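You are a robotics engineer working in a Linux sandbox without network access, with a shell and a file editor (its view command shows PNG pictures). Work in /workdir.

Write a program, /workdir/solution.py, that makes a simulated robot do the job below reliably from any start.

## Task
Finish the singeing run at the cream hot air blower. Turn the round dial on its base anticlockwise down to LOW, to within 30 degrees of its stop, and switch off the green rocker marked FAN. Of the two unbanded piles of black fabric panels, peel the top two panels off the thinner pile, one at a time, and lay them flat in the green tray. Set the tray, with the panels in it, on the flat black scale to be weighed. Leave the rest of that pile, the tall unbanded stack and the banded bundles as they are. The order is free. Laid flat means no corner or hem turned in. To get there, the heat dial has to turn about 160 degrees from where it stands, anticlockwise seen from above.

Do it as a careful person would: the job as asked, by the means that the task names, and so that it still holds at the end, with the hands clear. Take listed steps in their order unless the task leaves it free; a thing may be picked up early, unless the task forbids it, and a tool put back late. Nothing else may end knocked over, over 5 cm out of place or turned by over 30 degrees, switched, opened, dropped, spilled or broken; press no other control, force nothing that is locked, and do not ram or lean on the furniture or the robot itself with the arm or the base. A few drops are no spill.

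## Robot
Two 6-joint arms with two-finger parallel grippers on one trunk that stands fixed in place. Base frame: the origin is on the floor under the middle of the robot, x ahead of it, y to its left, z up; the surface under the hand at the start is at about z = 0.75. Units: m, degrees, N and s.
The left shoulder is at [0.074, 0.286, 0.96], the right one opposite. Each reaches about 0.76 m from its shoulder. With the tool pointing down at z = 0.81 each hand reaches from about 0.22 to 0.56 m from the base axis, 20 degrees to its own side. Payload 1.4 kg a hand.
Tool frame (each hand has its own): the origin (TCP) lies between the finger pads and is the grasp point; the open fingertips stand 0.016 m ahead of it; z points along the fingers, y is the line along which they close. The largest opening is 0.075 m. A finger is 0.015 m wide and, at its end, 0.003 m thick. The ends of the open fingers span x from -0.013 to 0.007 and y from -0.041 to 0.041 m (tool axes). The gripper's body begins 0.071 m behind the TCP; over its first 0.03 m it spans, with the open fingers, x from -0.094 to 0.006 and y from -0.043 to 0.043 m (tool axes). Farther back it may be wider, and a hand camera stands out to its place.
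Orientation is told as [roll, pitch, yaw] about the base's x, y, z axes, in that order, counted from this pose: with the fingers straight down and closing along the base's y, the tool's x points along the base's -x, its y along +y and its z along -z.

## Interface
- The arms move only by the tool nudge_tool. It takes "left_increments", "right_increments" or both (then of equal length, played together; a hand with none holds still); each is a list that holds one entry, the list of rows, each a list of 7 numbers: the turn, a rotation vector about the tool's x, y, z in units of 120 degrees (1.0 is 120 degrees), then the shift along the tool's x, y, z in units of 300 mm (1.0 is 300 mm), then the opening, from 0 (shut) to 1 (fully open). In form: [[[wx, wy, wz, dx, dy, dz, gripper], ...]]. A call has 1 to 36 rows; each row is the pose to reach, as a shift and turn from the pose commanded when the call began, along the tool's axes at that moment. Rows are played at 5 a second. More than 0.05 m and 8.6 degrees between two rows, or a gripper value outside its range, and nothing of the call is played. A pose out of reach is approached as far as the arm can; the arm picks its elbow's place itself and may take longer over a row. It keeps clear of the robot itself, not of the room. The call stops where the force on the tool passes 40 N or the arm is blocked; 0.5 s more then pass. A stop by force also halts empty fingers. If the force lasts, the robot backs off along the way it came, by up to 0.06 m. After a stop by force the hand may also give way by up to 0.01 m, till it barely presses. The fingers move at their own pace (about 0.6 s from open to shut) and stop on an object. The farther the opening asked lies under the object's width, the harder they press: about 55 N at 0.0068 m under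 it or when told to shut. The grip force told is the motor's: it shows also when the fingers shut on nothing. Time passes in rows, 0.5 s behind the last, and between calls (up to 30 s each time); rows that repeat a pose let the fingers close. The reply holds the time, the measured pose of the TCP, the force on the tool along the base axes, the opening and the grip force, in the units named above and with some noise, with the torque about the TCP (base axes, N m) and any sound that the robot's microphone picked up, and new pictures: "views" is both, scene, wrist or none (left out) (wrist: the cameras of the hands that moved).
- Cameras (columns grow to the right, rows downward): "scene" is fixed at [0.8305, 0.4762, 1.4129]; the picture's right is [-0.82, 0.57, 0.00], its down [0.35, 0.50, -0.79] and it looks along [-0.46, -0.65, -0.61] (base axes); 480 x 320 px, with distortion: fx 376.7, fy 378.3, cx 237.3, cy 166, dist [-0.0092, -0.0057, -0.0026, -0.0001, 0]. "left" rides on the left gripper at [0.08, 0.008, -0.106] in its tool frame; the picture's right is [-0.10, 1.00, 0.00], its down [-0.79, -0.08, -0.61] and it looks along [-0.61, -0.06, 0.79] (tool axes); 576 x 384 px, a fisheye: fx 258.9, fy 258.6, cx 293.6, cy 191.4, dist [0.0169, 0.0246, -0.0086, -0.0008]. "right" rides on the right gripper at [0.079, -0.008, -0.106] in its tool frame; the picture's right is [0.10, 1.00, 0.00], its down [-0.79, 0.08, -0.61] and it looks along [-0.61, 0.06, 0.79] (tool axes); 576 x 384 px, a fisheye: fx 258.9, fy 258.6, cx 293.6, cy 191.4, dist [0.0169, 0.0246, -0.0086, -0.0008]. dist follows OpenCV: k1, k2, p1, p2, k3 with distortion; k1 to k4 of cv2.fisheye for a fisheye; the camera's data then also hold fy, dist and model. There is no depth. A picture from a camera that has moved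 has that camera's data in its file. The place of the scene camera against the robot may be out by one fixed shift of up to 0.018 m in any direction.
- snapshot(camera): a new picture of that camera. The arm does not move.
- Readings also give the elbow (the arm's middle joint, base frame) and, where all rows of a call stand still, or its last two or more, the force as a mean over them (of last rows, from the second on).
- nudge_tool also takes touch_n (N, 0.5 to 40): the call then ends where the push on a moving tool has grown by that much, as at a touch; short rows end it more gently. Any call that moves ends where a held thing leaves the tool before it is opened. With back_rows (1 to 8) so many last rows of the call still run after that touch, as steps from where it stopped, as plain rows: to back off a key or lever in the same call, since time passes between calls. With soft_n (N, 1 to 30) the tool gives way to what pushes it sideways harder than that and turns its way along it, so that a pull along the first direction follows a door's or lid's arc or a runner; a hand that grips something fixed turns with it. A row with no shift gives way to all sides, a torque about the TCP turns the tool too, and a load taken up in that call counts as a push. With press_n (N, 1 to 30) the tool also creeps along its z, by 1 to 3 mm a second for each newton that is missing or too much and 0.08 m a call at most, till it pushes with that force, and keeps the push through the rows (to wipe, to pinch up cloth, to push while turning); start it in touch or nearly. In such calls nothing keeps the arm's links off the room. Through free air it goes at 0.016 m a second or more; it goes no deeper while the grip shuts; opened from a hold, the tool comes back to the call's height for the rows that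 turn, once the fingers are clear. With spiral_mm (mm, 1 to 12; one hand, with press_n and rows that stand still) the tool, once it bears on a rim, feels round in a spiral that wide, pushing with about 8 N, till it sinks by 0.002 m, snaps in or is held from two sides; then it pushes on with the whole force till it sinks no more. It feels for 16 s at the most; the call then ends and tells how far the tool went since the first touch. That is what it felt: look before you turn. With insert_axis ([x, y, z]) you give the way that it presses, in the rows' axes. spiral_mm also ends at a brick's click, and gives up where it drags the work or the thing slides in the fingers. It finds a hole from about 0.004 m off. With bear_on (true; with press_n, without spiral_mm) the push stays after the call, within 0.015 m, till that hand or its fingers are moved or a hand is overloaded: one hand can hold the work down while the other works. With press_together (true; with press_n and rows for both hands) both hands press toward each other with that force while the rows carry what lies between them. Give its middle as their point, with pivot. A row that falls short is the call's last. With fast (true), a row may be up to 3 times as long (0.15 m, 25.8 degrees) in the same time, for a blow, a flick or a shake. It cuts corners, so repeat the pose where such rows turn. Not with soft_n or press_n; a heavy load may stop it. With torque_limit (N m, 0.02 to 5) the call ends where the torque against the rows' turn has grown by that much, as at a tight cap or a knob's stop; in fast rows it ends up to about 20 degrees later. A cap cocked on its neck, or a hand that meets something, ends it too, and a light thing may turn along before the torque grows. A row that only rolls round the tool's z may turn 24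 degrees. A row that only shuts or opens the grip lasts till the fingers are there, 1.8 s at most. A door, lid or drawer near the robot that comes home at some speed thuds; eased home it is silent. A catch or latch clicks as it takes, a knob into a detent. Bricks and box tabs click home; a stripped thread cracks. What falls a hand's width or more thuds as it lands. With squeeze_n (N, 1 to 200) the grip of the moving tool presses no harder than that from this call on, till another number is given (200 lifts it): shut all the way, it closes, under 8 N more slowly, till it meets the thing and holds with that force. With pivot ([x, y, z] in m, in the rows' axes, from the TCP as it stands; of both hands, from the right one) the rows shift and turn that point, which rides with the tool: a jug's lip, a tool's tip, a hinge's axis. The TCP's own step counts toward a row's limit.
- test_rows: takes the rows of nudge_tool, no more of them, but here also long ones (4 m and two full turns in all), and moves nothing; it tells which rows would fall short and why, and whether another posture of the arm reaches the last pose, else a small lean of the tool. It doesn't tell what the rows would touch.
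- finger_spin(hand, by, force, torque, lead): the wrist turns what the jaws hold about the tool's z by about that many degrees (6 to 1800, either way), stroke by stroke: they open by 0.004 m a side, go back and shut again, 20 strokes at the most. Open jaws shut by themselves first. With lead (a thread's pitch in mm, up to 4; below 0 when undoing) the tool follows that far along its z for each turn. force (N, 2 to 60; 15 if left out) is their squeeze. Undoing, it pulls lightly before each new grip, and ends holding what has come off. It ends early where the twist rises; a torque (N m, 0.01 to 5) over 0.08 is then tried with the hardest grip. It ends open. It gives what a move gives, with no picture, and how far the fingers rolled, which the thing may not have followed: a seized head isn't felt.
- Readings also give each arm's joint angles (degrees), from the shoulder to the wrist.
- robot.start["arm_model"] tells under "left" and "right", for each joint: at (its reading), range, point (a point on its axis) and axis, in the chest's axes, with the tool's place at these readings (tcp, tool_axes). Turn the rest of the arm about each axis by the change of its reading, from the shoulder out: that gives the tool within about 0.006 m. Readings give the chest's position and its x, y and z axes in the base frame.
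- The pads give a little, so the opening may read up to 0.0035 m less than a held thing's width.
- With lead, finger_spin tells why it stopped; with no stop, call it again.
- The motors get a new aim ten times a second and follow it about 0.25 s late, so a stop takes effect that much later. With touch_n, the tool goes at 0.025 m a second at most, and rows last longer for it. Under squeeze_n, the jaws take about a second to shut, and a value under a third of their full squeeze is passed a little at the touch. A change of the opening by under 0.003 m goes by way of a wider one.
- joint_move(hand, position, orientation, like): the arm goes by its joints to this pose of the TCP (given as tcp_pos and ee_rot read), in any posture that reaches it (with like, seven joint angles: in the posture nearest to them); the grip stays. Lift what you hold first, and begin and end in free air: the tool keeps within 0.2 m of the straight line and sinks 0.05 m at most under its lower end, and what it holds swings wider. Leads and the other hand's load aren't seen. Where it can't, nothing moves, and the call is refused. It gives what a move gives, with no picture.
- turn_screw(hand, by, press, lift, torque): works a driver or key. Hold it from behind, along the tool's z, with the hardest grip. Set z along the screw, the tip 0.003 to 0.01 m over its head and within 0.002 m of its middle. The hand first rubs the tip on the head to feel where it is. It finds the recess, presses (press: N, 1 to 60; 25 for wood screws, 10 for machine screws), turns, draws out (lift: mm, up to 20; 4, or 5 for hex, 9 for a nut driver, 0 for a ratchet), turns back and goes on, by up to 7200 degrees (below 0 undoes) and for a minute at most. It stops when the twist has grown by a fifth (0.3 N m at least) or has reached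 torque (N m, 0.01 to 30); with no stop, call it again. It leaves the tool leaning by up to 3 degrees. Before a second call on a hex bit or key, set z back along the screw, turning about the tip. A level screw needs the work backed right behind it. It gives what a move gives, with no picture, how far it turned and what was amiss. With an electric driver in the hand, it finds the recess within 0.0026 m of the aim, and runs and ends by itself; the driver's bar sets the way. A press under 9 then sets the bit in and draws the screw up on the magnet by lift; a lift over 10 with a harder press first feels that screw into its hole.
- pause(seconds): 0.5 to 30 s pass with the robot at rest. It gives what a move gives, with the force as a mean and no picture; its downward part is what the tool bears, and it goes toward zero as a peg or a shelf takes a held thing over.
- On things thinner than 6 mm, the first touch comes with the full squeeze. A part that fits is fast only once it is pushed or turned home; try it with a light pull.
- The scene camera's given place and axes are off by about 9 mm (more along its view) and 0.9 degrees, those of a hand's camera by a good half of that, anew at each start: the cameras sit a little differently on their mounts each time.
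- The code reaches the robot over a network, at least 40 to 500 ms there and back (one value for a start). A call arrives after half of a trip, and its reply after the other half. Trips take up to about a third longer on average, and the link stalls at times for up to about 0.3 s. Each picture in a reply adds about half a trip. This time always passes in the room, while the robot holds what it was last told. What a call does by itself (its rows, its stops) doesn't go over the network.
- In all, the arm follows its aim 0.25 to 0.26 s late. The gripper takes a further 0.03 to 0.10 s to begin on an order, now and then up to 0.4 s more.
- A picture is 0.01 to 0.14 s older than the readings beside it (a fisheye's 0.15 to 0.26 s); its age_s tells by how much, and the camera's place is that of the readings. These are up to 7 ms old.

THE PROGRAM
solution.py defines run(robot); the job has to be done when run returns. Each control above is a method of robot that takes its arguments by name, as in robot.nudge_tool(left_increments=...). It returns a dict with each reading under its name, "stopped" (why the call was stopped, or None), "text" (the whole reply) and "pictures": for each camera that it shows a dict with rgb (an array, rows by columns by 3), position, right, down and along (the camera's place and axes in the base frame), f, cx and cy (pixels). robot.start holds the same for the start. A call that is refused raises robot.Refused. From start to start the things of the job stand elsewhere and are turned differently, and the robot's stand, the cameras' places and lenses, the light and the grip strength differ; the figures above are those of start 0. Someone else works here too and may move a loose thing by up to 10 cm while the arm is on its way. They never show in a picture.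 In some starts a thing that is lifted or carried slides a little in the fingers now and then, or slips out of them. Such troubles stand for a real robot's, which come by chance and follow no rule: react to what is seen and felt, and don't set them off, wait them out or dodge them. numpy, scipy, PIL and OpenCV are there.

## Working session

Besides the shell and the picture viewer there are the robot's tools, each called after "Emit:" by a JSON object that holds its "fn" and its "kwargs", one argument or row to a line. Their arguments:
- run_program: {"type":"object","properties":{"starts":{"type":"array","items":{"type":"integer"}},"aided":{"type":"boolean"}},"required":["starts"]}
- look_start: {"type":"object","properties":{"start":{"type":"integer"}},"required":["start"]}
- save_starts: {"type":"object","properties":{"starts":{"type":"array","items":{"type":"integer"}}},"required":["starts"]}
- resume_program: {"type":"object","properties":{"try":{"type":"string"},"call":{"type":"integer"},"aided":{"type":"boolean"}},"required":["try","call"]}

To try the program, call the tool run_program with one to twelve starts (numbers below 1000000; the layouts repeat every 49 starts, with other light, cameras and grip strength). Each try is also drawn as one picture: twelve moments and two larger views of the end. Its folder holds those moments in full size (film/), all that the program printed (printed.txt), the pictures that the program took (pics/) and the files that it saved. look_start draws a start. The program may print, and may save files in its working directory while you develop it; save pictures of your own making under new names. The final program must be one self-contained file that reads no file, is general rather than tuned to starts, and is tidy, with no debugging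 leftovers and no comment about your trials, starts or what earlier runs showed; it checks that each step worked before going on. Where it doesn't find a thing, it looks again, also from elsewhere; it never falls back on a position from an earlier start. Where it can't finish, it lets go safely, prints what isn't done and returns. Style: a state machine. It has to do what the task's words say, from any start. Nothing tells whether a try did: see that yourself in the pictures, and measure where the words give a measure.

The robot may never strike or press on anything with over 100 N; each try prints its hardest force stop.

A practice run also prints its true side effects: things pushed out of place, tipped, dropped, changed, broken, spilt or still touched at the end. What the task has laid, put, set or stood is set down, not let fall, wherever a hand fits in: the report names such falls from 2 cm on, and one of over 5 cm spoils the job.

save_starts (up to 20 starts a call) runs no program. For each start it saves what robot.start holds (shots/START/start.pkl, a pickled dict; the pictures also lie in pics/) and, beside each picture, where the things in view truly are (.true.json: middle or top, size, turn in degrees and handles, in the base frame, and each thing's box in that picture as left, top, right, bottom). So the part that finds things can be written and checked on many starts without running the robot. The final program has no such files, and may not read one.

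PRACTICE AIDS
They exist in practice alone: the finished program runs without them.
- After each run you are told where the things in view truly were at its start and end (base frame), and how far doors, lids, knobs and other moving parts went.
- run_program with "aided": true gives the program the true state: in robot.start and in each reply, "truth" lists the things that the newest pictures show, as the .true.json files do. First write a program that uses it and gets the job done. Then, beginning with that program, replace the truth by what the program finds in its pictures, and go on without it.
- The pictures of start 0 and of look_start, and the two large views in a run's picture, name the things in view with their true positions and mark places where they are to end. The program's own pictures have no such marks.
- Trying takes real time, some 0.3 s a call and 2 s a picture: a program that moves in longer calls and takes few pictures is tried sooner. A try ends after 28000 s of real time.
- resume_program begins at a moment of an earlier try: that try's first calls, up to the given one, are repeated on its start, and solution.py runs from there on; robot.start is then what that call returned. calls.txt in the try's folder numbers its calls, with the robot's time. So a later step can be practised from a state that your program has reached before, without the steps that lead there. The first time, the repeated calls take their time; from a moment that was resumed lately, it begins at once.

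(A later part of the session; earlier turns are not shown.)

```bash
cd /workdir/dev; cat p8_*.py
```

```text
# ----------------------------------------------------------------------------
# Choosing a hand and its poses for each piece of work
# ----------------------------------------------------------------------------

FINGERTIPS = np.array([0.0, 0.0, TIP])
PADS = np.array([-0.002, 0.0, 0.007])
RELEASE_GAP, TRAY_GAP, DIAL_GAP = 0.045, 0.04, 0.05
CARRY_HEIGHT = 0.19
TRAY_LIFT = 0.03
TRAY_SHELL = np.array([point - depth * UP for point in TRAY.rim[::15] for depth in (0, 0.035, 0.07)])
PAN = 0.026
DIAL_STROKE = 34

# A pinch on a panel: the hand, its pose and gap, and in the panel's frame the pinched spot, turned as the hand is.
Pinch = collections.namedtuple("Pinch", "side tool gap spot")


def placing(part, point, *angles):
    """The tool's pose that puts a part of the hand at a point; angles as for attitude."""
    axes = attitude(*angles)
    return pose(axes, point - axes @ part)


def outwards(side, tool):
    return towards(bearing(tool[:3, 3] - SHOULDER[side]))


def backed(tool, by):
    return shifted(tool, -by * tool[:3, 2])


def leaned(side, tool):
    """A pose tilted about its fingertips, as far as the arm's reach asks."""
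    tips, tilt = carry(tool, FINGERTIPS), from_rotvec(np.cross(outwards(side, tool), UP) * np.radians(2))
    for _ in range(35):
        if joints_for(side, tool)[1] < LONGEST_STRETCH - 0.008:
            break
        axes = tilt @ tool[:3, :3]
        tool = pose(axes, tips - axes @ FINGERTIPS)
    return tool


def chord(along, skew):
    """The middle and the length of a line across a panel, in the panel's frame."""
    line = level(along, 0, 0, skew)
    rim = carry(inverse(line), QUARTER_CUT.rim)
    ends = rim[np.abs(rim[:, 0]) < 0.006, 1]
    low, high = ends[ends < 0].max(), ends[ends > 0].min()
    return line @ level(0, (low + high) / 2, 0, 0), high - low


def plan_lay(bench, pinch):
    """The poses, from high up to the tray's floor, that trail a pinched panel in lengthwise; or None."""
    floor, side = bench.place("tray") @ level(0, 0, -TRAY_DEPTH, 0), pinch.side
    options = []
    for flip, along, lean in itertools.product((0, 180), (0, -0.02, 0.02), range(0, 41, 10)):
        bed = floor @ level(0, 0, 0, flip)
        spot = bed @ level(along, 0.008, 0.006, 10) @ pinch.spot
        tool = placing(FINGERTIPS, spot[:3, 3], bearing(spot[:3, 0]), lean)
        cost = apart(tool, leaned(side, tool))[1] + 0.3 * abs(lean - 15) + 500 * abs(along)
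        options.append((cost, tool, (0.035 - along) * bed[:3, 0]))
    for _, tool, ahead in sorted(options, key=lambda option: option[0]):
        tools = [leaned(side, shifted(tool, shift)) for shift in (ahead + CARRY_HEIGHT * UP, ahead + 0.1 * UP, 0.04 * UP, 0)]
        if bench.room(side, tools, RELEASE_GAP, tips=False) > 0.009:
            return tools
    return None


def plan_pinch(bench, panel, best_along):
    """The most upright pinch across a panel, near a place along it, from which it can be laid in the tray."""
    options = []
    for along, skew in itertools.product(np.arange(-0.055, 0.01, 0.01), range(-30, 41, 10)):
        spot, length = chord(along, skew)
        for side in SIDES:
            for lean in range(8, 49, 2):
                tool = placing(FINGERTIPS, carry(panel, spot[:3, 3]), bearing(panel[:3, 0]) + skew, lean)
                if bench.reaches(side, [tool, shifted(tool, 0.015 * UP)]):
                    cost = lean + 0.2 * abs(skew) + 400 * abs(along - best_along)
                    options.append((cost, Pinch(side, tool, min(0.07, length - 0.017), spot)))
                    break
    for _, pinch in sorted(options, key=lambda option: option[0]):
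        if bench.room(pinch.side, [pinch.tool], pinch.gap, False, ("pile",)) > 0.011 and plan_lay(bench, pinch):
            return pinch
    raise Stuck("no hand can take the panel to the tray")


def tray_ways(start, scale):
    """Ways, as lists of frames of the rim, from above the tray's place down onto the scale's pan.

    Some come down early and slide the last stretch, to get in under something.
    """
    rim = THINGS["tray"][1]
    x, y, _ = carry(inverse(scale), start[:3, 3])
    turned = bearing(start[:3, 0]) - bearing(scale[:3, 0])
    yaws = [yaw for yaw in sorted((-90, 90), key=lambda yaw: abs(wrap(yaw - turned))) if abs(wrap(yaw - turned)) < 120]
    for (pan, slide), yaw in itertools.product(((PAN, 0), (PAN + 0.017, 0), (PAN + 0.017, 0.19)), yaws):
        down = np.clip(y, -slide, slide)
        for via in ((pan, 0.85 * y, yaw), (x, y, yaw), (-0.04, y, turned)):
            high = [level(*stop[:2], rim + TRAY_LIFT, stop[2]) for stop in ((x, y, turned), via, (pan, down, yaw))]
            low = [level(pan, stop, rim, yaw) for stop in ((down, 0) if slide else (0,))]
            yield [scale @ stop for stop in high + low]


def plan_carry(bench):
    """A hand, its hold on a wall (in the rim's frame), and the tray's way to the scale."""
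    start, solids = bench.place("tray"), bench.solids(without=("tray", "scale"))

    def spare(way):
        shells = [carry(rim, TRAY_SHELL) for rim in straight(way[0], way[1:], 0.012)[1:]]
        return min(0.012, distances(np.vstack(shells), solids).min())

    walls = [(0, 0.0835 * sign, 0) for sign in (-1, 1)] + [(0.1285 * sign, 0, 90) for sign in (-1, 1)]
    holds = sorted(itertools.product(walls, (0, 180), range(-20, 41, 5), SIDES),
                   key=lambda hold: abs(hold[2] - 4) + hold[0][2] / 6)
    for way in sorted(tray_ways(start, bench.place("scale")), key=spare, reverse=True):
        rims = [shifted(start, 0.065 * UP), start, *straight(start, way, 0.05), shifted(way[-1], 0.06 * UP)]
        for (x, y, heading), flip, lean, side in holds:
            hold = pose(attitude(heading + flip, lean), (x, y, -0.03))
            tools = [rim @ hold for rim in rims]
            if bench.room(side, tools, TRAY_GAP, without=("tray",)) > 0.012 and bench.room(side, tools[:2], TRAY_GAP) > 0.008:
                return side, hold, way
    raise Stuck("no hand can carry the tray to the scale")


def plan_stroke(bench):
    """A hand, and its pose at each degree of one anticlockwise stroke on the dial, with the most room."""
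    knob, yaw = carry(bench.place("dial"), -0.009 * UP), bearing(bench.place("blower")[:3, 0])
    options = []
    for side, lean, first in itertools.product(SIDES, range(30, 46, 5), range(-60, 0, 4)):
        tools = [placing(PADS, knob, yaw + first + turn, lean) for turn in range(DIAL_STROKE + 1)]
        checked = [backed(tool, by) for tool in tools[::DIAL_STROKE // 2] for by in (0, 0.03)]
        options.append((bench.room(side, checked, DIAL_GAP, tips=False, without=("dial",)), side, tools))
    room, side, tools = max(options, key=lambda option: option[0])
    if room < 0.005:
        raise Stuck("no hand has room at the dial")
    return side, tools


def plan_press(bench, spot):
    """A hand, and its pose with the shut fingertips on a spot of the control plate, with the most room."""
    yaw = bearing(bench.place("blower")[:3, 0])
    options = []
    for side, turn, lean, roll in itertools.product(SIDES, range(-50, 1, 5), range(35, 61, 5), range(-90, 91, 15)):
        tool = placing(FINGERTIPS, spot, yaw + turn, lean, roll)
        options.append((bench.room(side, [tool, shifted(tool, 0.015 * UP)], 0, tips=False), side, tool))
    room, side, tool = max(options, key=lambda option: option[0])
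    if room < 0.005:
        raise Stuck("no hand has room at the rocker")
    return side, tool
```

```bash
cd /workdir/dev; cat p9_*.py; cat devtail.py ex9.py
```

```text
# ----------------------------------------------------------------------------
# The job, as a state machine
# ----------------------------------------------------------------------------

PANELS = 2
ONE_PANEL = (0.001, 0.0042)
TRAY_WALL = (0.0008, 0.007)
KNOB_WIDTH = (0.02, 0.037)
LOW_STOP = 110

# For each state: the part of the job it serves, how often it may be entered, and the state after each outcome.
State = collections.namedtuple("State", "part visits after")
STATES = {
    "survey": State("survey", 3, {"found": "check_panels", "missing": "survey"}),
    "check_panels": State("panels", 12, {"too few": "peel", "crooked": "straighten", "flat": "check_tray"}),
    "peel": State("panels", 14, {"held": "lay", "missed": "peel"}),
    "straighten": State("panels", 4, {"held": "lay", "missed": "check_panels"}),
    "lay": State("panels", 10, {"laid": "check_panels", "moved": "lay", "lost": "check_panels"}),
    "check_tray": State("tray", 7, {"off": "carry_tray", "on": "check_dial"}),
    "carry_tray": State("tray", 6, {"set": "check_tray", "moved": "check_tray"}),
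    "check_dial": State("dial", 5, {"high": "turn_dial", "low": "check_fan"}),
    "turn_dial": State("dial", 4, {"turned": "check_dial"}),
    "check_fan": State("fan", 5, {"on": "press_fan", "off": "finished"}),
    "press_fan": State("fan", 4, {"pressed": "check_fan"}),
}
# For each part: where it starts again after trouble, where the job goes on if it is given up, and what is then not done.
Part = collections.namedtuple("Part", "first following undone")
PARTS = {
    "survey": Part("survey", "check_panels", "finding all the things of the job"),
    "panels": Part("check_panels", "check_tray", "laying two panels flat in the tray"),
    "tray": Part("check_tray", "check_dial", "setting the tray on the scale"),
    "dial": Part("check_dial", "check_fan", "turning the dial down to LOW"),
    "fan": Part("check_fan", "finished", "switching the fan off"),
}


def within(value, bounds):
    return bounds[0] < value < bounds[1]


class Job:
    def __init__(self, robot):
        self.rig = Rig(robot)
        self.bench = Bench(self.rig)
        self.troubles = (Stuck, robot.Refused)
        self.visits = collections.Counter()
        self.laid = self.misses = 0
        self.pinch, self.depth = None, 0.03
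        self.dial_to_go = 0

    def run(self):
        state = "survey"
        while state != "finished":
            part = PARTS[STATES[state].part]
            self.visits[state] += 1
            if self.visits[state] > STATES[state].visits:
                print(f"Not done: {part.undone}.")
                self.let_go()
                state = part.following
                continue
            try:
                state = STATES[state].after[getattr(self, state)()]
            except self.troubles as trouble:
                print(f"Trouble in {state}: {trouble}")
                self.let_go()
                state = part.first
        self.let_go()

    def let_go(self):
        """Open both hands and take them clear of the work."""
        for side in SIDES:
            try:
                if self.rig.opening[side] == 0:
                    self.rig.grip(side, self.rig.gap(side) + 0.02)
                self.bench.park(side)
            except self.troubles as trouble:
                print(f"Not done: taking the {side} hand clear ({trouble}).")

    def survey(self):
        self.bench.survey()
        self.bench.take_stock()
        return "found" if all(name in self.bench.places for name in THINGS) else "missing"

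    # The panels

    def check_panels(self):
        views = self.bench.inspect("tray", 0.25)
        frames, mismatch = panels_in_tray(views, self.bench.place("tray") @ level(0, 0, -TRAY_DEPTH, 0))
        print("in tray", len(frames), mismatch)
        return "too few" if self.laid < PANELS else "flat"

    def peel(self):
        self.bench.inspect("pile", 0.22)
        return self._pinch_up(self.bench.place("pile"))

    def _pinch_up(self, panel):
        """Press the open fingertips on a panel, gather a fold and lift it; the gap tells how many plies it has."""
        rig = self.rig
        side, tool, gap, _ = self.pinch = plan_pinch(self.bench, panel, (-0.025, -0.045, -0.005)[self.misses % 3])
        near = shifted(tool, 0.012 * UP)
        self.bench.go(side, leaned(side, shifted(tool, 0.04 * UP)), gap)
        rig.move(side, near, pace=0.012)
        extra = rig.settle(side, near)
        give = (0.2 + 0.4 * tool[:3, 2] @ outwards(side, tool)) * outwards(side, tool)
        touch = shifted(tool, extra)
        rig.move(side, touch, shifted(touch, -self.depth * (UP + give)), pace=0.008)
        rig.grip(side, 0, squeeze=25, rows=2)
        rig.move(side, touch, shifted(near, extra), pace=0.012)
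        rig.grip(side, 0, squeeze=25, rows=1)
        if rig.gap(side) > 0.007:
            rig.grip(side, 0)
            rig.grip(side, 0, squeeze=25)
        if within(rig.gap(side), ONE_PANEL):
            rig.move(side, *(leaned(side, shifted(tool, height * (UP - 0.3 * outwards(side, tool))))
                             for height in (0.05, CARRY_HEIGHT)), pace=0.015)
            return "held"
        self.misses += 1
        self.depth = np.clip(self.depth + (0.008 if rig.gap(side) <= ONE_PANEL[0] else -0.008), 0.014, 0.05)
        rig.move(side, touch, pace=0.008)
        rig.grip(side, gap, rows=1)
        rig.move(side, leaned(side, shifted(tool, 0.04 * UP)))
        return "missed"

    def lay(self):
        rig, side = self.rig, self.pinch.side
        tools = plan_lay(self.bench, self.pinch)
        self.bench.go(side, tools[0], 0)
        if self.bench.has_moved("tray"):
            self.bench.inspect("tray", 0.25)
            return "moved"
        if rig.gap(side) <= ONE_PANEL[0]:
            return "lost"
        rig.move(side, *tools[1:-1], pace=0.015)
        extra = rig.settle(side, tools[-2], 0.003)
        rig.move(side, shifted(tools[-1], extra), pace=0.008)
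        rig.grip(side, RELEASE_GAP, rows=2)
        self.laid += 1
        rig.move(side, *tools[-2:0:-1], pace=0.02)
        return "laid"

    # The tray

    def check_tray(self):
        self.bench.inspect("tray", 0.25)
        x, y, z = carry(inverse(self.bench.place("scale")), self.bench.place("tray")[:3, 3])
        return "on" if np.hypot(x - PAN, y) < 0.026 else "off"

    def carry_tray(self):
        rig, bench = self.rig, self.bench
        side, hold, way = plan_carry(bench)
        grasp = bench.place("tray") @ hold
        bench.go(side, leaned(side, shifted(grasp, 0.08 * UP)), TRAY_GAP)
        if bench.has_moved("tray"):
            return "moved"
        rig.move(side, shifted(grasp, 0.055 * UP), grasp, pace=0.015)
        rig.settle(side, grasp, 0.003)
        rig.grip(side, 0)
        if not within(rig.gap(side), TRAY_WALL):
            raise Stuck("the fingers did not find the tray's wall")
        hold = inverse(bench.place("tray")) @ rig.tool(side)
        level_seen, slid, extra = self._rim_height(side, hold), 0, 0.015 * UP
        for stops in zip([bench.place("tray")] + way, way[:-1]):
            legs = int(apart(*stops)[0] / 0.09) + 1
            for leg in range(legs):
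                tool = between(*stops, (leg + 1) / legs) @ hold
                if not rig.move(side, shifted(tool, slid * UP + extra), pace=0.012):
                    raise Stuck("the tray did not get to the scale")
                slid = level_seen - self._rim_height(side, hold)
                print(f"[slid {slid:.3f}]")
                extra = rig.settle(side, shifted(tool, slid * UP), 0.004)
        bench.has_moved("scale")
        tool = shifted(way[-1] @ hold, slid * UP)
        rig.move(side, shifted(tool, extra * [1, 1, 0] / 2 - 0.003 * UP), pace=0.006)
        bench.places["tray"] = way[-1]
        rig.grip(side, TRAY_GAP, rows=2)
        rig.move(side, shifted(way[-1] @ hold, 0.06 * UP), leaned(side, shifted(way[-1] @ hold, 0.09 * UP)), pace=0.015)
        return "set"

    def _rim_height(self, side, hold):
        """How far above its place in the hand the hand's own camera sees the tray's rim."""
        rim = self.rig.tool(side) @ inverse(hold)
        fit = refine([self.rig.look(side)], TRAY, rim, np.arange(-0.05, 0.015, 0.003), range(-4, 5, 2), 0.024, 0.002)
        return (inverse(rim) @ fit.frame)[2, 3]

    # The blower

    def check_dial(self):
        views = self.bench.inspect("blower", 0.2, (0.04, 0, 0))
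        top = self.bench.places["dial"] = self.bench.place("blower") @ level(0, 0, 0.02, 0)
        knob = refine(views, KNOB, top, turns=range(-180, 180, 3), shift=0.003, step=0.0005)
        self.dial_to_go = (LOW_STOP - bearing((inverse(top) @ knob.frame)[:3, 0]) + 40) % 360 - 40
        print("dial", knob.score, self.dial_to_go)
        return "low" if self.dial_to_go < 20 else "high"

    def turn_dial(self):
        rig = self.rig
        side, tools = plan_stroke(self.bench)
        strokes = int(np.ceil((self.dial_to_go - 8) / DIAL_STROKE))
        tools = tools[:1 + round((self.dial_to_go - 8) / strokes)]
        self.bench.go(side, backed(tools[0], 0.03), DIAL_GAP)
        extra = rig.settle(side, backed(tools[0], 0.03))
        rig.move(side, shifted(tools[0], extra), pace=0.012)
        for stroke in range(strokes):
            if stroke:
                rig.follow(side, [shifted(tool, extra) for tool in tools[::6][::-1]])
            extra = rig.settle(side, tools[0])
            rig.grip(side, 0, squeeze=20)
            if not within(rig.gap(side), KNOB_WIDTH):
                raise Stuck("the fingers did not find the dial")
            rig.follow(side, [shifted(tool, extra) for tool in tools[::-5][::-1]])
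            rig.grip(side, DIAL_GAP, rows=1)
        rig.move(side, backed(tools[-1], 0.03))
        return "turned"

    def check_fan(self):
        self.bench.inspect("blower", 0.2, (0.04, 0, 0))
        plate = self.bench.place("blower")
        self.bench.look_at(carry(plate, (0.08, 0.02, 0)), 0.2, bearing(plate[:3, 0]) + 120)
        return "on" if not self.visits["press_fan"] else "off"

    def press_fan(self):
        rig = self.rig
        side, tool = plan_press(self.bench, carry(self.bench.place("blower"), (0.086, 0.024, 0.008)))
        self.bench.go(side, shifted(tool, 0.025 * UP), 0)
        rig.move(side, shifted(tool, 0.008 * UP), pace=0.008)
        touch = shifted(tool, rig.settle(side, shifted(tool, 0.008 * UP)))
        back = -outwards(side, tool)
        rig.move(side, touch, pace=0.005)
        rig.move(side, shifted(touch, 0.006 * back - 0.01 * UP), pace=0.005)
        rig.move(side, shifted(touch, 0.012 * back - 0.02 * UP), pace=0.005)
        rig.move(side, shifted(touch, 0.024 * back - 0.02 * UP), pace=0.005)
        rig.move(side, shifted(touch, 0.012 * back + 0.025 * UP), pace=0.012)
        rig.grip(side, 0.02, rows=1)
        return "pressed"


def run(robot):
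    Job(robot).run()


# ---- development only ----
import pickle as _pk, sys as _sys
np.set_printoptions(precision=4, suppress=True, linewidth=220)


class Logged:
    def __init__(self, robot):
        self._r = robot; self.start = robot.start; self.Refused = robot.Refused
        self.log = [('start', {}, robot.start)]
        self.truth = robot.start.get('truth')

    def __getattr__(self, name):
        f = getattr(self._r, name)
        def call(**kw):
            r = f(**kw); self.log.append((name, kw, r)); self.truth = r.get('truth', self.truth)
            odd = {k: v for k, v in r.items() if v and (k in ('stopped', 'sound') or 'reach' in k or 'hear' in k or 'sound' in k)}
            if odd: print('      #', len(self.log) - 1, str(odd)[:260])
            return r
        return call

    def save(self):
        _pk.dump(self.log, open('log.pkl', 'wb'))

    def thing(self, name):
        return [t for t in self.truth or [] if t['name'] == name]


def say(g, s, tag=''):
    L = g.last; E = g.tool(s)
    print(f"{tag} #{len(g.robot.log) - 1} p={E[:3, 3]} err={((E[:3, 3] - g.aimed(s)[:3, 3]) * 1000).round(1)} "
          f"F={L[s + '_force']} gap={L[s + '_finger_gap']} g={L[s + '_grasp_force']}", 'dq', np.degrees(joints_for(s, g.read(s))[0] - joints_for(s, g.aim[s])[0]).round(1))


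def panels(r, n=3):
    for t in sorted(r.thing('black quarter panel'), key=lambda t: -t['top_z'])[:n]:
        print('     ', t['centre'], 'top', t['top_z'], 'open', t['lies_open'], 'cz', [c[2] for c in t['own_corners']])


def hide(b):
    """end with pictures of nothing, so that the report is short"""
    b.go('left', PARKED['left'], FULL_GAP)
    b.rig.swing({'left': perch('left', 100, .25, 1.3, 0, 90), 'right': perch('right', -115, .25, 1.3, 0, 90)})
    b.rig.look('left'); b.rig.look('right')
class DevJob(Job):
    def __getattribute__(self, name):
        f = object.__getattribute__(self, name)
        if name not in STATES: return f
        def wrapped():
            r = self.rig.robot; r.marks.append((len(r.log), name)); print(f'>> {name} #{len(r.log)} t={self.rig.last["time_s"]}')
            _pk.dump((dict(self.rig.errors), dict(self.bench.places), self.bench.stacks, {k: v for k, v in vars(self).items() if k not in ('rig', 'bench', 'troubles', 'pinch')}, self.pinch and tuple(self.pinch), dict(self.rig.aim), dict(self.rig.opening)), open(f'state{len(r.log) - 1}.pkl', 'wb'))
            out = f(); print('   ->', out); _sys.stdout.flush()
            return out
        return wrapped
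def run(robot):
    r = Logged(robot); r.marks = []
    _sys.stdout = open('out.txt', 'w')
    j = DevJob(r)
    try: j.run(); hide(j.bench)
    finally:
        r.save(); _pk.dump(j.rig.errors, open('errors.pkl', 'wb')); _pk.dump(r.marks, open('marks.pkl', 'wb')); _sys.stdout.flush()
```

```bash
cd /workdir/dev; cat lib.py ed.py o.sh calls.py drift.py sv.py; ls; ls /workdir; ls /workdir/runs 2>/dev/null | tail -40
```

```text
import glob,pickle,sys,time,os,json
for _f in sorted(glob.glob('/workdir/dev/p[0-9]_*.py')):exec(compile(open(_f).read(),_f,'exec'))
from mont import mont,gam,lab
np.set_printoptions(precision=3,suppress=True,linewidth=200)
def rd(st,s):return pose(spin('xyz',st[s+'_ee_rot'])@FINGERS_DOWN,st[s+'_tcp_pos'])
def oldviews(run,idx=None):
    L=[e for e in pickle.load(open(f'/workdir/runs/{run}/log.pkl','rb')) if e['cam']!='scene']
    if idx is not None:L=[L[i] for i in idx]
    C={s:np.zeros(15) for s in SIDES}
    V=[View(e['reply']['pictures'][e['cam']],e['cam'],rd(e['state'],e['cam']),C[e['cam']]) for e in L]
    for v,e in zip(V,L):v.truth=e['reply'].get('truth')
    return V,C
def calviews(run):
    V,C=oldviews(run);cams,c=pickle.load(open(f'/workdir/dev/cal_{run}.pkl','rb'))
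    for v,T in zip(V,cams):v.camera=T
    return V,c
def mosaic(V,x0,x1,y0,y1,z,res,pw=4):
    xs=np.arange(x1,x0,-res);ys=np.arange(y1,y0,-res)
    G=np.stack(np.broadcast_arrays(xs[:,None],ys[None],z),-1);S=0;W=1e-9
    for v in V:
        uv=v.pixels(G).astype(np.float32);d=v.camera[:3,3]-G;L=np.linalg.norm(d,axis=-1)
        w=cv2.remap(v.clear,uv,None,cv2.INTER_NEAREST)*(d[...,2]/L**2)**pw
        S=S+w[...,None]*cv2.remap(v.rgb,uv,None,cv2.INTER_CUBIC);W=W+w
    return np.clip(S/W[...,None],0,255).astype(np.uint8)[...,::-1].copy()
def logviews(run,errors=None):
    L=pickle.load(open(f'/workdir/runs/{run}/log.pkl','rb'));V=[];st=L[0][2]
    errors=errors or {s:np.zeros(15) for s in SIDES}
    for k,(n,kw,r) in enumerate(L):
        if 'left_tcp_pos' in r:st=r
        if n=='snapshot':
            c=kw['camera'];p=r['pictures'][c]
            v=View(p) if c=='scene' else View(p,c,rd(st,c),errors[c],st[c+'_finger_gap']);v.truth=r.get('truth');v.call=k;v.state=st;V.append(v)
    return V
SW=['006_start4','010_start1','010_start10','010_start13','012_start15']+[f'011_start{s}' for s in (30,25,40,6,18,28,31)]
def swept(run):
    f=f'/workdir/dev/cache/{run}.pkl';V=logviews(run)[:18]
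    if not os.path.exists(f):
        E={s:np.zeros(15) for s in SIDES};n,X=calibrate(V,E);pickle.dump(([v.camera for v in V],E,n,X),open(f,'wb'))
    C,E,n,X=pickle.load(open(f,'rb'))
    for v,c in zip(V,C):v.camera=c
    return V,E,n,X
LAY=pickle.load(open('/workdir/dev/layouts.pkl','rb'))
def true(run):
    L=LAY[(int(run.split('start')[1]) if isinstance(run,str) else run)%49];B=level(*L['dial'],.75,L['yaw'])
    return dict(blower=B,tray=level(*L['tray'],.75,L['tyaw']),scale=B@level(-.198,.44,0,0),pile=B@level(-.055,.3035,0,-8.2))
def diff(F,T,period=360):return np.r_[((F[:3,3]-T[:3,3])*1000),wrap(bearing(F[:3,0])-bearing(T[:3,0]),period)].round(1)
def wire(v,im,solids,k=1,col=(0,0,255)):
    for inv,h in solids:
        F=inverse(inv)
        if len(h)==2:
            a=np.linspace(0,2*np.pi,40);Ls=[np.c_[0*a+x,h[1]*np.cos(a),h[1]*np.sin(a)] for x in np.linspace(-h[0],h[0],2 if h[0]<.06 else 5)]
        else:
            C=np.array(list(itertools.product((-1,1),repeat=3)))*h;Ls=[np.linspace(p,q,15) for p,q in itertools.combinations(C,2) if (p!=q).sum()==1]
        for l in Ls:cv2.polylines(im,[np.int32(v.pixels(carry(F,l))*k)],False,col)
    return im
def pic(v,k=1,g=.6):return cv2.resize(gam(v.rgb[...,::-1],g),None,fx=k,fy=k,interpolation=cv2.INTER_CUBIC)
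def runviews(run):return logviews(run,pickle.load(open(f'/workdir/runs/{run}/errors.pkl','rb')))
class FakeRig:
    errors={s:np.zeros(15) for s in SIDES}
def bench(k):
    T=true(k);b=Bench(FakeRig());B=T['blower']
    T['pile']=B@level(.027,.303,0,-3.5);b.places={n:T[n]@level(0,0,THINGS[n][1],0) for n in THINGS}
    b.stacks=[B@level(.07,.158,.064,0)]+[B@level(.03,y,.077,0) for y in (.437,.557,.68)];b.pile=B@level(.027,.303,.017,-3.5)
    return b
def state(run,call):
    ks=sorted(int(f.split('state')[-1][:-4]) for f in glob.glob(f'/workdir/runs/{run}/state*.pkl'));k=min([k for k in ks if k>=call] or [ks[-1]])
    return pickle.load(open(f'/workdir/runs/{run}/state{k}.pkl','rb'))
def flat(v,F,hx,hy,step,g=.6):
    return gam(cv2.remap(v.rgb,v.pixels(ground(F,hx,hy,step)).astype(np.float32),None,cv2.INTER_CUBIC)[::-1,:,::-1].copy(),g)
def at(V,k):return min([v for v in V if v.call>=k],key=lambda v:v.call)
def tr(v,name):return [t for t in v.truth or [] if t['name']==name]
def sub(f,a,b):
    s=open(f).read();assert s.count(a)==1,(f,a,s.count(a));open(f,'w').write(s.replace(a,b))
def cut(f,a,b,new):
    s=open(f).read();assert s.count(a)==1,(f,a,s.count(a));i=s.index(a);j=len(s) if b is None else s.index(b,i+1);open(f,'w').write(s[:i]+new+s[j:])
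for r in "$@"; do echo "== $r"; cat /workdir/runs/$(basename $r)/out.txt | paste -sd' ' | sed 's/  */ /g; s/ t=\([0-9]*\)\.[0-9]/,\1s/g; s/>> /| /g; s/check_/c/g; s/-> //g' | cut -c1-${W:-2500}; done
from lib import *
run,s,a,b=sys.argv[1],{'l':'left','r':'right'}[sys.argv[2]],int(sys.argv[3]),int(sys.argv[4]);what=sys.argv[5] if len(sys.argv)>5 else ''
L=pickle.load(open(f'/workdir/runs/{run}/log.pkl','rb'));E=pickle.load(open(f'/workdir/runs/{run}/errors.pkl','rb'))
for k in range(a,min(b,len(L))):
    n,kw,r=L[k]
    if s+'_tcp_pos' not in r or n=='pause':continue
    if n=='nudge_tool' and s+'_increments' not in kw:continue
    T=true_pose(s,rd(r,s),E[s]);rows=kw.get(s+'_increments',[[[0]*7]])[0];tr=r.get('truth') or [];x=''
    if what=='p':x=' '.join(f"{np.array(t['centre'])*1000}".replace('.','')+f"^{t['top_z']*1000:.0f}" for t in sorted([t for t in tr if t['name']=='black quarter panel'],key=lambda t:-t['top_z'])[:2])
    if what=='t':x=' '.join(f"{t['centre']} y{t['yaw']} t{t['tilt']} {t['foot_top_z']}" for t in tr if t['name'] in('green tray',))+' '.join(f"{t['top']}" for t in tr if t['name']=='kitchen scale pan')
    if what=='d':x=' '.join(f"{t['now']}" for t in tr if t['name'] in('heat dial','fan switch'))
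    print(k,f"{r['time_s']:.0f}s n{len(rows)}",(carry(T,FINGERTIPS)*1000).round(1),f"l{np.degrees(np.arcsin(-T[2,0])):.0f} s{np.degrees(np.arcsin(T[2,1])):.1f}",np.round(r[s+'_force']).astype(int),f"g{r[s+'_finger_gap']*1000:.1f}/{r[s+'_grasp_force']:.0f}",x,(r.get('stopped') or '')[:60],r.get('sound') or '')
from lib import *
run,s,a,b=sys.argv[1],{'l':'left','r':'right'}[sys.argv[2]],int(sys.argv[3]),int(sys.argv[4]);minrows=int(sys.argv[5]) if len(sys.argv)>5 else 0
L=pickle.load(open(f'/workdir/runs/{run}/log.pkl','rb'));aim=rd(L[0][2],s)
for k,(n,kw,r) in enumerate(L):
    if n!='nudge_tool' or s+'_increments' not in kw:continue
    rows=kw[s+'_increments'][0];w=np.array(rows[-1]);aim=aim@pose(from_rotvec(np.radians(w[:3]*120)),w[3:6]*.3);R=rd(r,s)
    if a<=k<b and len(rows)>=minrows:print(k,len(rows),'d',((R[:3,3]-aim[:3,3])*1000).round(),'dq',np.degrees(joints_for(s,R)[0]-joints_for(s,aim)[0]).round(1),f'st {joints_for(s,aim)[1]:.3f} {joints_for(s,R)[1]:.3f}',{k:v for k,v in kw.items() if 'incr' not in k} or '','OUT'*('out of reach' in r['text']))
    if r['stopped'] or s+' hand out of reach' in r['text']:aim=R
from lib import *
ims=[]
for a in sys.argv[3:]:
    run,ks=a.split(':');V=runviews(run)
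    for k in ks.split(','):
        v=min([v for v in V if v.call>=int(k)],key=lambda v:v.call);ims.append(lab(pic(v,1,.7),f'{run[-7:]} {v.call}'))
mont(ims,int(sys.argv[1]),'/workdir/view/a.png',float(sys.argv[2]))
base.py
cache
cal_005_start0.pkl
cal_005_start1.pkl
cal_005_start22.pkl
calls.py
cam.py
cloud_005_start0.npy
cloud_005_start1.npy
cloud_005_start22.npy
devtail.py
drift.py
ed.py
ex1.py
ex2.py
ex3.py
ex4.py
ex5.py
ex6.py
ex7.py
ex8.py
ex9.py
fitm.py
kin.py
lay.py
layouts.pkl
lib.py
mont.py
o.sh
p1_geometry.py
p2_camera.py
p3_finding.py
p4_planning.py
p5_rig.py
p7_bench.py
p8_grasps.py
p9_job.py
sfm.py
sfm_005_start0.pkl
sfm_005_start1.pkl
sfm_005_start22.pkl
show.py
sv.py
t1.py
t10.py
t11.py
t12.py
t13.py
t14.py
t15.py
t16.py
t17.py
t18.py
t19.py
t2.py
t3.py
t4.py
t5.py
t6.py
t7.py
t8.py
t9.py
tab.py
tab2.py
dev
pics
runs
shots
solution.py
start0
view
004_start0
005_start0
005_start1
005_start22
006_start4
007_start4
008_start4
009_start4
010_start1
010_start10
010_start13
011_start15
011_start18
011_start25
011_start28
011_start30
011_start31
011_start40
011_start6
012_start0
012_start15
013_start0
014_start24
015_start2
015_start9
016_start27
016_start30
016_start32
```

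```bash
cd /workdir/dev; W=4000 bash o.sh 016_start27 016_start30 016_start32 015_start9 015_start2; ls ../runs/016_start30 | head -30; cat t19.py; cat t18.py
```

```text
== 016_start27
| survey #1,0s found | cpanels #46,48s in tray 0 0.0 too few | peel #53,78s missed | peel #68,112s missed | peel #81,134s held | lay #94,159s [tray 0.55 0.55] [tray 0.62 0.61] laid | cpanels #104,174s in tray 1 0.0 too few | peel #111,189s held | lay #128,227s [tray 0.50 0.50] [tray 0.63 0.62] laid | cpanels #138,242s in tray 2 0.006661247794452925 flat | ctray #145,257s off | carry_tray #151,264s [tray 0.52 0.54] [tray 0.45 0.52] [slid 0.000] [slid 0.000] [slid -0.003] [slid -0.000] [slid 0.000] [slid -0.000] [scale 0.43 0.43] [scale 0.23 0.26] set | ctray #195,322s on | cdial #201,329s dial 1.105686902999878 167.0 high | turn_dial #205,338s # 219 {'right hand out of reach, approached as far as the arm can': "row 1 (row 1: the arm can't take that pose from this posture; short by 0.0 m and 3.0 degrees)"} # 225 {'right hand out of reach, approached as far as the arm can': "row 1 (row 1: the arm can't take that pose from this posture; short by 0.0 m and 4.0 degrees)"} # 237 {'right hand out of reach, approached as far as the arm can': "row 1 (row 1: the arm can't take that pose from this posture; short by 0.0 m and 5.0 degrees)"} turned | cdial #239,390s dial 0.972192645072937 13.999999999999986 low | cfan #242,395s on | press_fan #248,407s # 255 {'heard': 'click'} pressed | cfan #258,419s off
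== 016_start30
| survey #1,0s missing | survey #48,53s # 48 {'right hand out of reach, approached as far as the arm can': 'row 1 (row 1: joint 4 at its end (1 is at the shoulder); short by 0.009 m and 1.0 degrees)'} Trouble in survey: the hands could not look round | survey #51,80s # 51 {'right hand out of reach, approached as far as the arm can': 'row 7 (row 7: joint 4 at its end (1 is at the shoulder); short by 0.03 m and 3.0 degrees)'} Trouble in survey: the hands could not look round Not done: finding all the things of the job. | cpanels #54,88s Trouble in cpanels: the tray is not where it was | cpanels #67,113s Trouble in cpanels: the tray is not where it was | cpanels #80,138s Trouble in cpanels: the tray is not where it was | cpanels #93,163s Trouble in cpanels: the tray is not where it was | cpanels #106,188s Trouble in cpanels: the tray is not where it was | cpanels #119,213s Trouble in cpanels: the tray is not where it was | cpanels #132,238s Trouble in cpanels: the tray is not where it was | cpanels #145,264s Trouble in cpanels: the tray is not where it was | cpanels #158,289s Trouble in cpanels: the tray is not where it was | cpanels #171,314s Trouble in cpanels: the tray is not where it was | cpanels #184,339s Trouble in cpanels: the tray is not where it was | cpanels #197,364s Trouble in cpanels: the tray is not where it was Not done: laying two panels flat in the tray. | ctray #210,390s Trouble in ctray: the tray is not where it was | ctray #223,415s Trouble in ctray: the tray is not where it was | ctray #236,441s Trouble in ctray: the tray is not where it was | ctray #249,466s Trouble in ctray: the tray is not where it was | ctray #262,491s Trouble in ctray: the tray is not where it was | ctray #275,516s Trouble in ctray: the tray is not where it was | ctray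 #288,541s Trouble in ctray: the tray is not where it was Not done: setting the tray on the scale. | cdial #301,567s Trouble in cdial: the blower is not where it was | cdial #314,593s Trouble in cdial: the blower is not where it was | cdial #327,620s Trouble in cdial: the blower is not where it was | cdial #340,646s Trouble in cdial: the blower is not where it was | cdial #353,673s Trouble in cdial: the blower is not where it was Not done: turning the dial down to LOW. | cfan #366,699s Trouble in cfan: the blower is not where it was | cfan #379,726s Trouble in cfan: the blower is not where it was | cfan #392,752s Trouble in cfan: the blower is not where it was | cfan #405,779s Trouble in cfan: the blower is not where it was | cfan #418,805s Trouble in cfan: the blower is not where it was Not done: switching the fan off. # 432 {'left hand out of reach, approached as far as the arm can': 'row 9 (row 9: joint 1 at its end (1 is at the shoulder); short by 0.017 m and 5.0 degrees)'}
== 016_start32
| survey #1,0s found | cpanels #46,55s in tray 0 0.0 too few | peel #53,88s held | lay #71,129s [tray 0.52 0.52] [tray 0.77 0.77] laid | cpanels #82,147s in tray 1 0.011736484209274202 too few | peel #89,167s held | lay #103,206s [tray 0.44 0.44] [tray 0.76 0.76] laid | cpanels #117,227s in tray 1 0.0057096409666739355 flat | ctray #124,244s off | carry_tray #130,252s [tray 0.23 0.28] [tray 0.52 0.52] [slid 0.000] [slid 0.000] [slid -0.000] [slid 0.000] [slid 0.000] [slid 0.000] [scale 0.47 0.47] [scale 0.24 0.44] set | ctray #168,310s on | cdial #175,326s dial 1.0033700466156006 158.0 high | turn_dial #179,336s turned | cdial #220,400s dial 1.0243271589279175 29.0 high | turn_dial #223,405s turned | cdial #236,426s dial 1.004289150238037 8.0 low | cfan #239,432s on | press_fan #245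,444s # 257 {'heard': 'click'} pressed | cfan #260,463s off
== 015_start9
| survey #1,0s found | cpanels #46,45s in tray 0 0.0 too few | peel #50,67s held | lay #62,96s moved | lay #69,112s moved | lay #77,135s moved | lay #85,159s moved | lay #93,182s moved | lay #101,205s moved | lay #109,227s moved | lay #117,250s moved | lay #125,274s moved | lay #133,297s laid | cpanels #144,319s in tray 1 0.016884694263584413 too few | peel #148,330s missed | peel #162,359s missed | peel #177,396s missed | peel #194,434s missed | peel #208,457s missed | peel #225,495s missed | peel #244,523s missed | peel #258,546s missed | peel #273,570s missed | peel #286,597s missed | peel #301,639s held Not done: laying two panels flat in the tray. | ctray #322,686s off | carry_tray #325,691s moved | ctray #329,702s off | carry_tray #333,713s moved | ctray #337,724s off | carry_tray #341,735s set | ctray #366,773s on | cdial #369,776s dial 0.8262642025947571 167.0 high | turn_dial #373,788s turned | cdial #398,834s dial 0.8424281477928162 4.999999999999986 low | cfan #401,839s Trouble in cfan: no free hand can look there # 401 {'right hand out of reach, approached as far as the arm can': 'row 18 (row 18: joint 4 at its end (1 is at the shoulder); short by 0.018 m and 5.0 degrees)'} Not done: taking the right hand clear (the right hand did not get through). | cfan #402,844s Trouble in cfan: no free hand can look there | cfan #403,846s Trouble in cfan: no free hand can look there | cfan #403,846s Trouble in cfan: no free hand can look there | cfan #403,846s Trouble in cfan: no free hand can look there Not done: switching the fan off.
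== 015_start2
| survey #1,0s found | cpanels #46,68s in tray 0 0.0 too few | peel #50,93s held | lay #65,132s moved | lay #72,149s laid | cpanels #81,174s in tray 1 0.015610377715389364 too few | peel #85,188s missed | peel #101,227s # 105 {'right hand out of reach, approached as far as the arm can': 'row 24 (row 24: joint 4 at its end (1 is at the shoulder); short by 0.006 m and 1.0 degrees)'} Trouble in peel: the right hand did not get through | cpanels #107,250s in tray 1 0.015610377715389364 too few | peel #110,257s missed | peel #130,301s missed | peel #148,348s # 152 {'right hand out of reach, approached as far as the arm can': 'row 24 (row 24: joint 4 at its end (1 is at the shoulder); short by 0.007 m and 2.0 degrees)'} Trouble in peel: the right hand did not get through | cpanels #154,371s in tray 1 0.011787428070804214 too few | peel #157,378s missed | peel #171,415s missed | peel #186,458s missed | peel #202,490s missed | peel #220,532s missed | peel #237,573s missed | peel #257,619s held | lay #271,666s laid | cpanels #279,683s in tray 1 0.0280349640602911 flat | ctray #282,687s off | carry_tray #285,695s set | ctray #309,745s on | cdial #312,749s dial 0.8728926181793213 95.0 high | turn_dial #316,763s turned | cdial #339,808s dial 0.7885459661483765 83.0 high | turn_dial #342,814s turned | cdial #364,858s dial 0.7932889461517334 4.999999999999986 low | cfan #367,864s Trouble in cfan: no free hand can look there # 367 {'right hand out of reach, approached as far as the arm can': 'row 16 (row 16: joint 4 at its end (1 is at the shoulder); short by 0.008 m and 2.0 degrees)'} Not done: taking the right hand clear (the right hand did not get through). | cfan #368,870s Trouble in cfan: no free hand can look there | cfan #369,872s Trouble in cfan: no free hand can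 look there | cfan #369,872s Trouble in cfan: no free hand can look there | cfan #369,872s Trouble in cfan: no free hand can look there Not done: switching the fan off.
calls.txt
errors.pkl
film
film.png
log.pkl
marks.pkl
out.txt
pics
printed.txt
solution.py
state0.pkl
state105.pkl
state118.pkl
state131.pkl
state144.pkl
state157.pkl
state170.pkl
state183.pkl
state196.pkl
state209.pkl
state222.pkl
state235.pkl
state248.pkl
state261.pkl
state274.pkl
state287.pkl
state300.pkl
state313.pkl
state326.pkl
state339.pkl
from lib import *
Ds=[Drawing(rounded_box(11,6.5,0.5)),Drawing(rounded_box(11.5,7,0.5))]
for run in ('015_start2','015_start9','016_start27','016_start32'):
    V=runviews(run);P0=state(run,999)[1]['blower']
    for v in V[18:]:
        c=carry(inverse(P0),v.camera[:3,3])
        if np.linalg.norm(c)>.22 or not tr(v,'fan switch'):continue
        p=refine([v],PLATE,P0);q=refine([v],PLATE,P0,LIFTS);P=q.frame
        if p.score<.5:continue
        o=''
        for D,h in ((Ds[0],.0055),(Ds[1],.0065)):
            o+=' | '+' '.join('%.2f'%refine([v],D,P@pose(spin('y',a),(.094,.024,.001))@level(0,0,h,0),turns=(0,),shift=.002,step=.0005).score for a in (-12,0,12))
        print(run[-7:],v.call,c,f'{p.score:.2f} {q.score:.2f} {(P[2,3]-P0[2,3])*1000:.0f}',tr(v,'fan switch')[0]['now'],o)
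from lib import *
ims=[]
for run,k in (('015_start2',81),('015_start9',147),('016_start27',104),('016_start32',82)):
    V=runviews(run);E=pickle.load(open(f'/workdir/runs/{run}/errors.pkl','rb'))
    v=[v for v in V if v.side=='left'][-1];g=v.state['left_finger_gap'];T=true_pose('left',v.read,E['left'])
    print(run,np.degrees(E['left'][9:12]),E['left'][12:]*1000)
    for sg in (-1,1):
        P=np.array([(x,sg*(g/2+y),TIP) for x,y in ((.007,0),(.007,.003),(-.007,.003),(-.007,0))]);uv=v.pixels(carry(T,P));u0=v.pixels(carry(v.read,P),v.given)
        c=uv[0].round().astype(int)-15;im=cv2.resize(gam(v.rgb[c[1]:c[1]+40,c[0]:c[0]+30,::-1],.8),None,fx=5.6,fy=5.6,interpolation=cv2.INTER_CUBIC)
        cv2.polylines(im,[np.int32((uv-c+.5)*5.6)],True,(0,0,255));cv2.polylines(im,[np.int32((u0-c+.5)*5.6)],True,(255,255,0));ims.append(im)
mont(ims,8,'/workdir/view/a.png')
```

```bash
cd /workdir/dev; python3 - <<'E'
import pickle
L=pickle.load(open('/workdir/runs/016_start30/log.pkl','rb'))
n=0
for k,(nm,kw,r) in enumerate(L):
    if 'out of reach' in r.get('text',''):
        print(k,nm,{a:b for a,b in r.items() if a not in('pictures','truth','text')}); print(r['text'][:1500]); n+=1
        if n>=1:break
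print(L[0][2].keys())
E
```

```text
48 nudge_tool {'stopped': None, 'time_s': 74.4, 'left_tcp_pos': [0.3266, 0.4516, 1.0867], 'left_ee_rot': [-0.1, -17.7, 29.8], 'left_force': [-2.9, 0.3, -3.1], 'left_ft_torque': [-0.01, -0.06, -0.04], 'left_finger_gap': 0.0753, 'left_grasp_force': 0.0, 'left_joint angles': [-29.7, 5.8, 0.0, 73.0, 83.5, 89.9, 0.1], 'left_elbow': [0.1015, 0.3208, 1.2216], 'right_tcp_pos': [0.3296, -0.1173, 1.0929], 'right_ee_rot': [0.1, -17.5, 33.9], 'right_force': [-5.8, -2.8, -6.8], 'right_ft_torque': [0.17, -0.18, 0.04], 'right_finger_gap': 0.0747, 'right_grasp_force': 0.2, 'right_joint angles': [34.1, 11.3, 0.0, 65.0, 86.3, 90.0, 0.2], 'right_elbow': [0.1195, -0.2568, 1.2171], 'right hand out of reach, approached as far as the arm can': 'row 1 (row 1: joint 4 at its end (1 is at the shoulder); short by 0.009 m and 1.0 degrees)', "left joints allow a turn about the tool's z of": [120.0, -120.0], "right joints allow a turn about the tool's z of": [120.0, -120.0], 'chest position': [-0.0, -0.0, 0.96], 'chest axes': [[1.0, 0.0, 0.0], [0.0, 1.0, 0.0], [0.0, 0.0, 1.0]]}
time_s: 74.4
left_tcp_pos: [0.3266, 0.4516, 1.0867]
left_ee_rot: [-0.1, -17.7, 29.8]
left_force: [-2.9, 0.3, -3.1]
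left_ft_torque: [-0.01, -0.06, -0.04]
left_finger_gap: 0.0753
left_grasp_force: 0.0
left_joint angles: [-29.7, 5.8, 0.0, 73.0, 83.5, 89.9, 0.1]
left_elbow: [0.1015, 0.3208, 1.2216]
right_tcp_pos: [0.3296, -0.1173, 1.0929]
right_ee_rot: [0.1, -17.5, 33.9]
right_force: [-5.8, -2.8, -6.8]
right_ft_torque: [0.17, -0.18, 0.04]
right_finger_gap: 0.0747
right_grasp_force: 0.2
right_joint angles: [34.1, 11.3, 0.0, 65.0, 86.3, 90.0, 0.2]
right_elbow: [0.1195, -0.2568, 1.2171]
right hand out of reach, approached as far as the arm can: row 1 (row 1: joint 4 at its end (1 is at the shoulder); short by 0.009 m and 1.0 degrees)
left joints allow a turn about the tool's z of: [120.0, -120.0]
right joints allow a turn about the tool's z of: [120.0, -120.0]
chest position: [-0.0, -0.0, 0.96]
chest axes: [[1.0, 0.0, 0.0], [0.0, 1.0, 0.0], [0.0, 0.0, 1.0]]
dict_keys(['stopped', 'text', 'time_s', 'left_tcp_pos', 'left_ee_rot', 'left_force', 'left_ft_torque', 'left_finger_gap', 'left_grasp_force', 'left_joint angles', 'left_elbow', 'right_tcp_pos', 'right_ee_rot', 'right_force', 'right_ft_torque', 'right_finger_gap', 'right_grasp_force', 'right_joint angles', 'right_elbow', 'chest position', 'chest axes', 'truth', 'pictures', 'arm_model'])
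```

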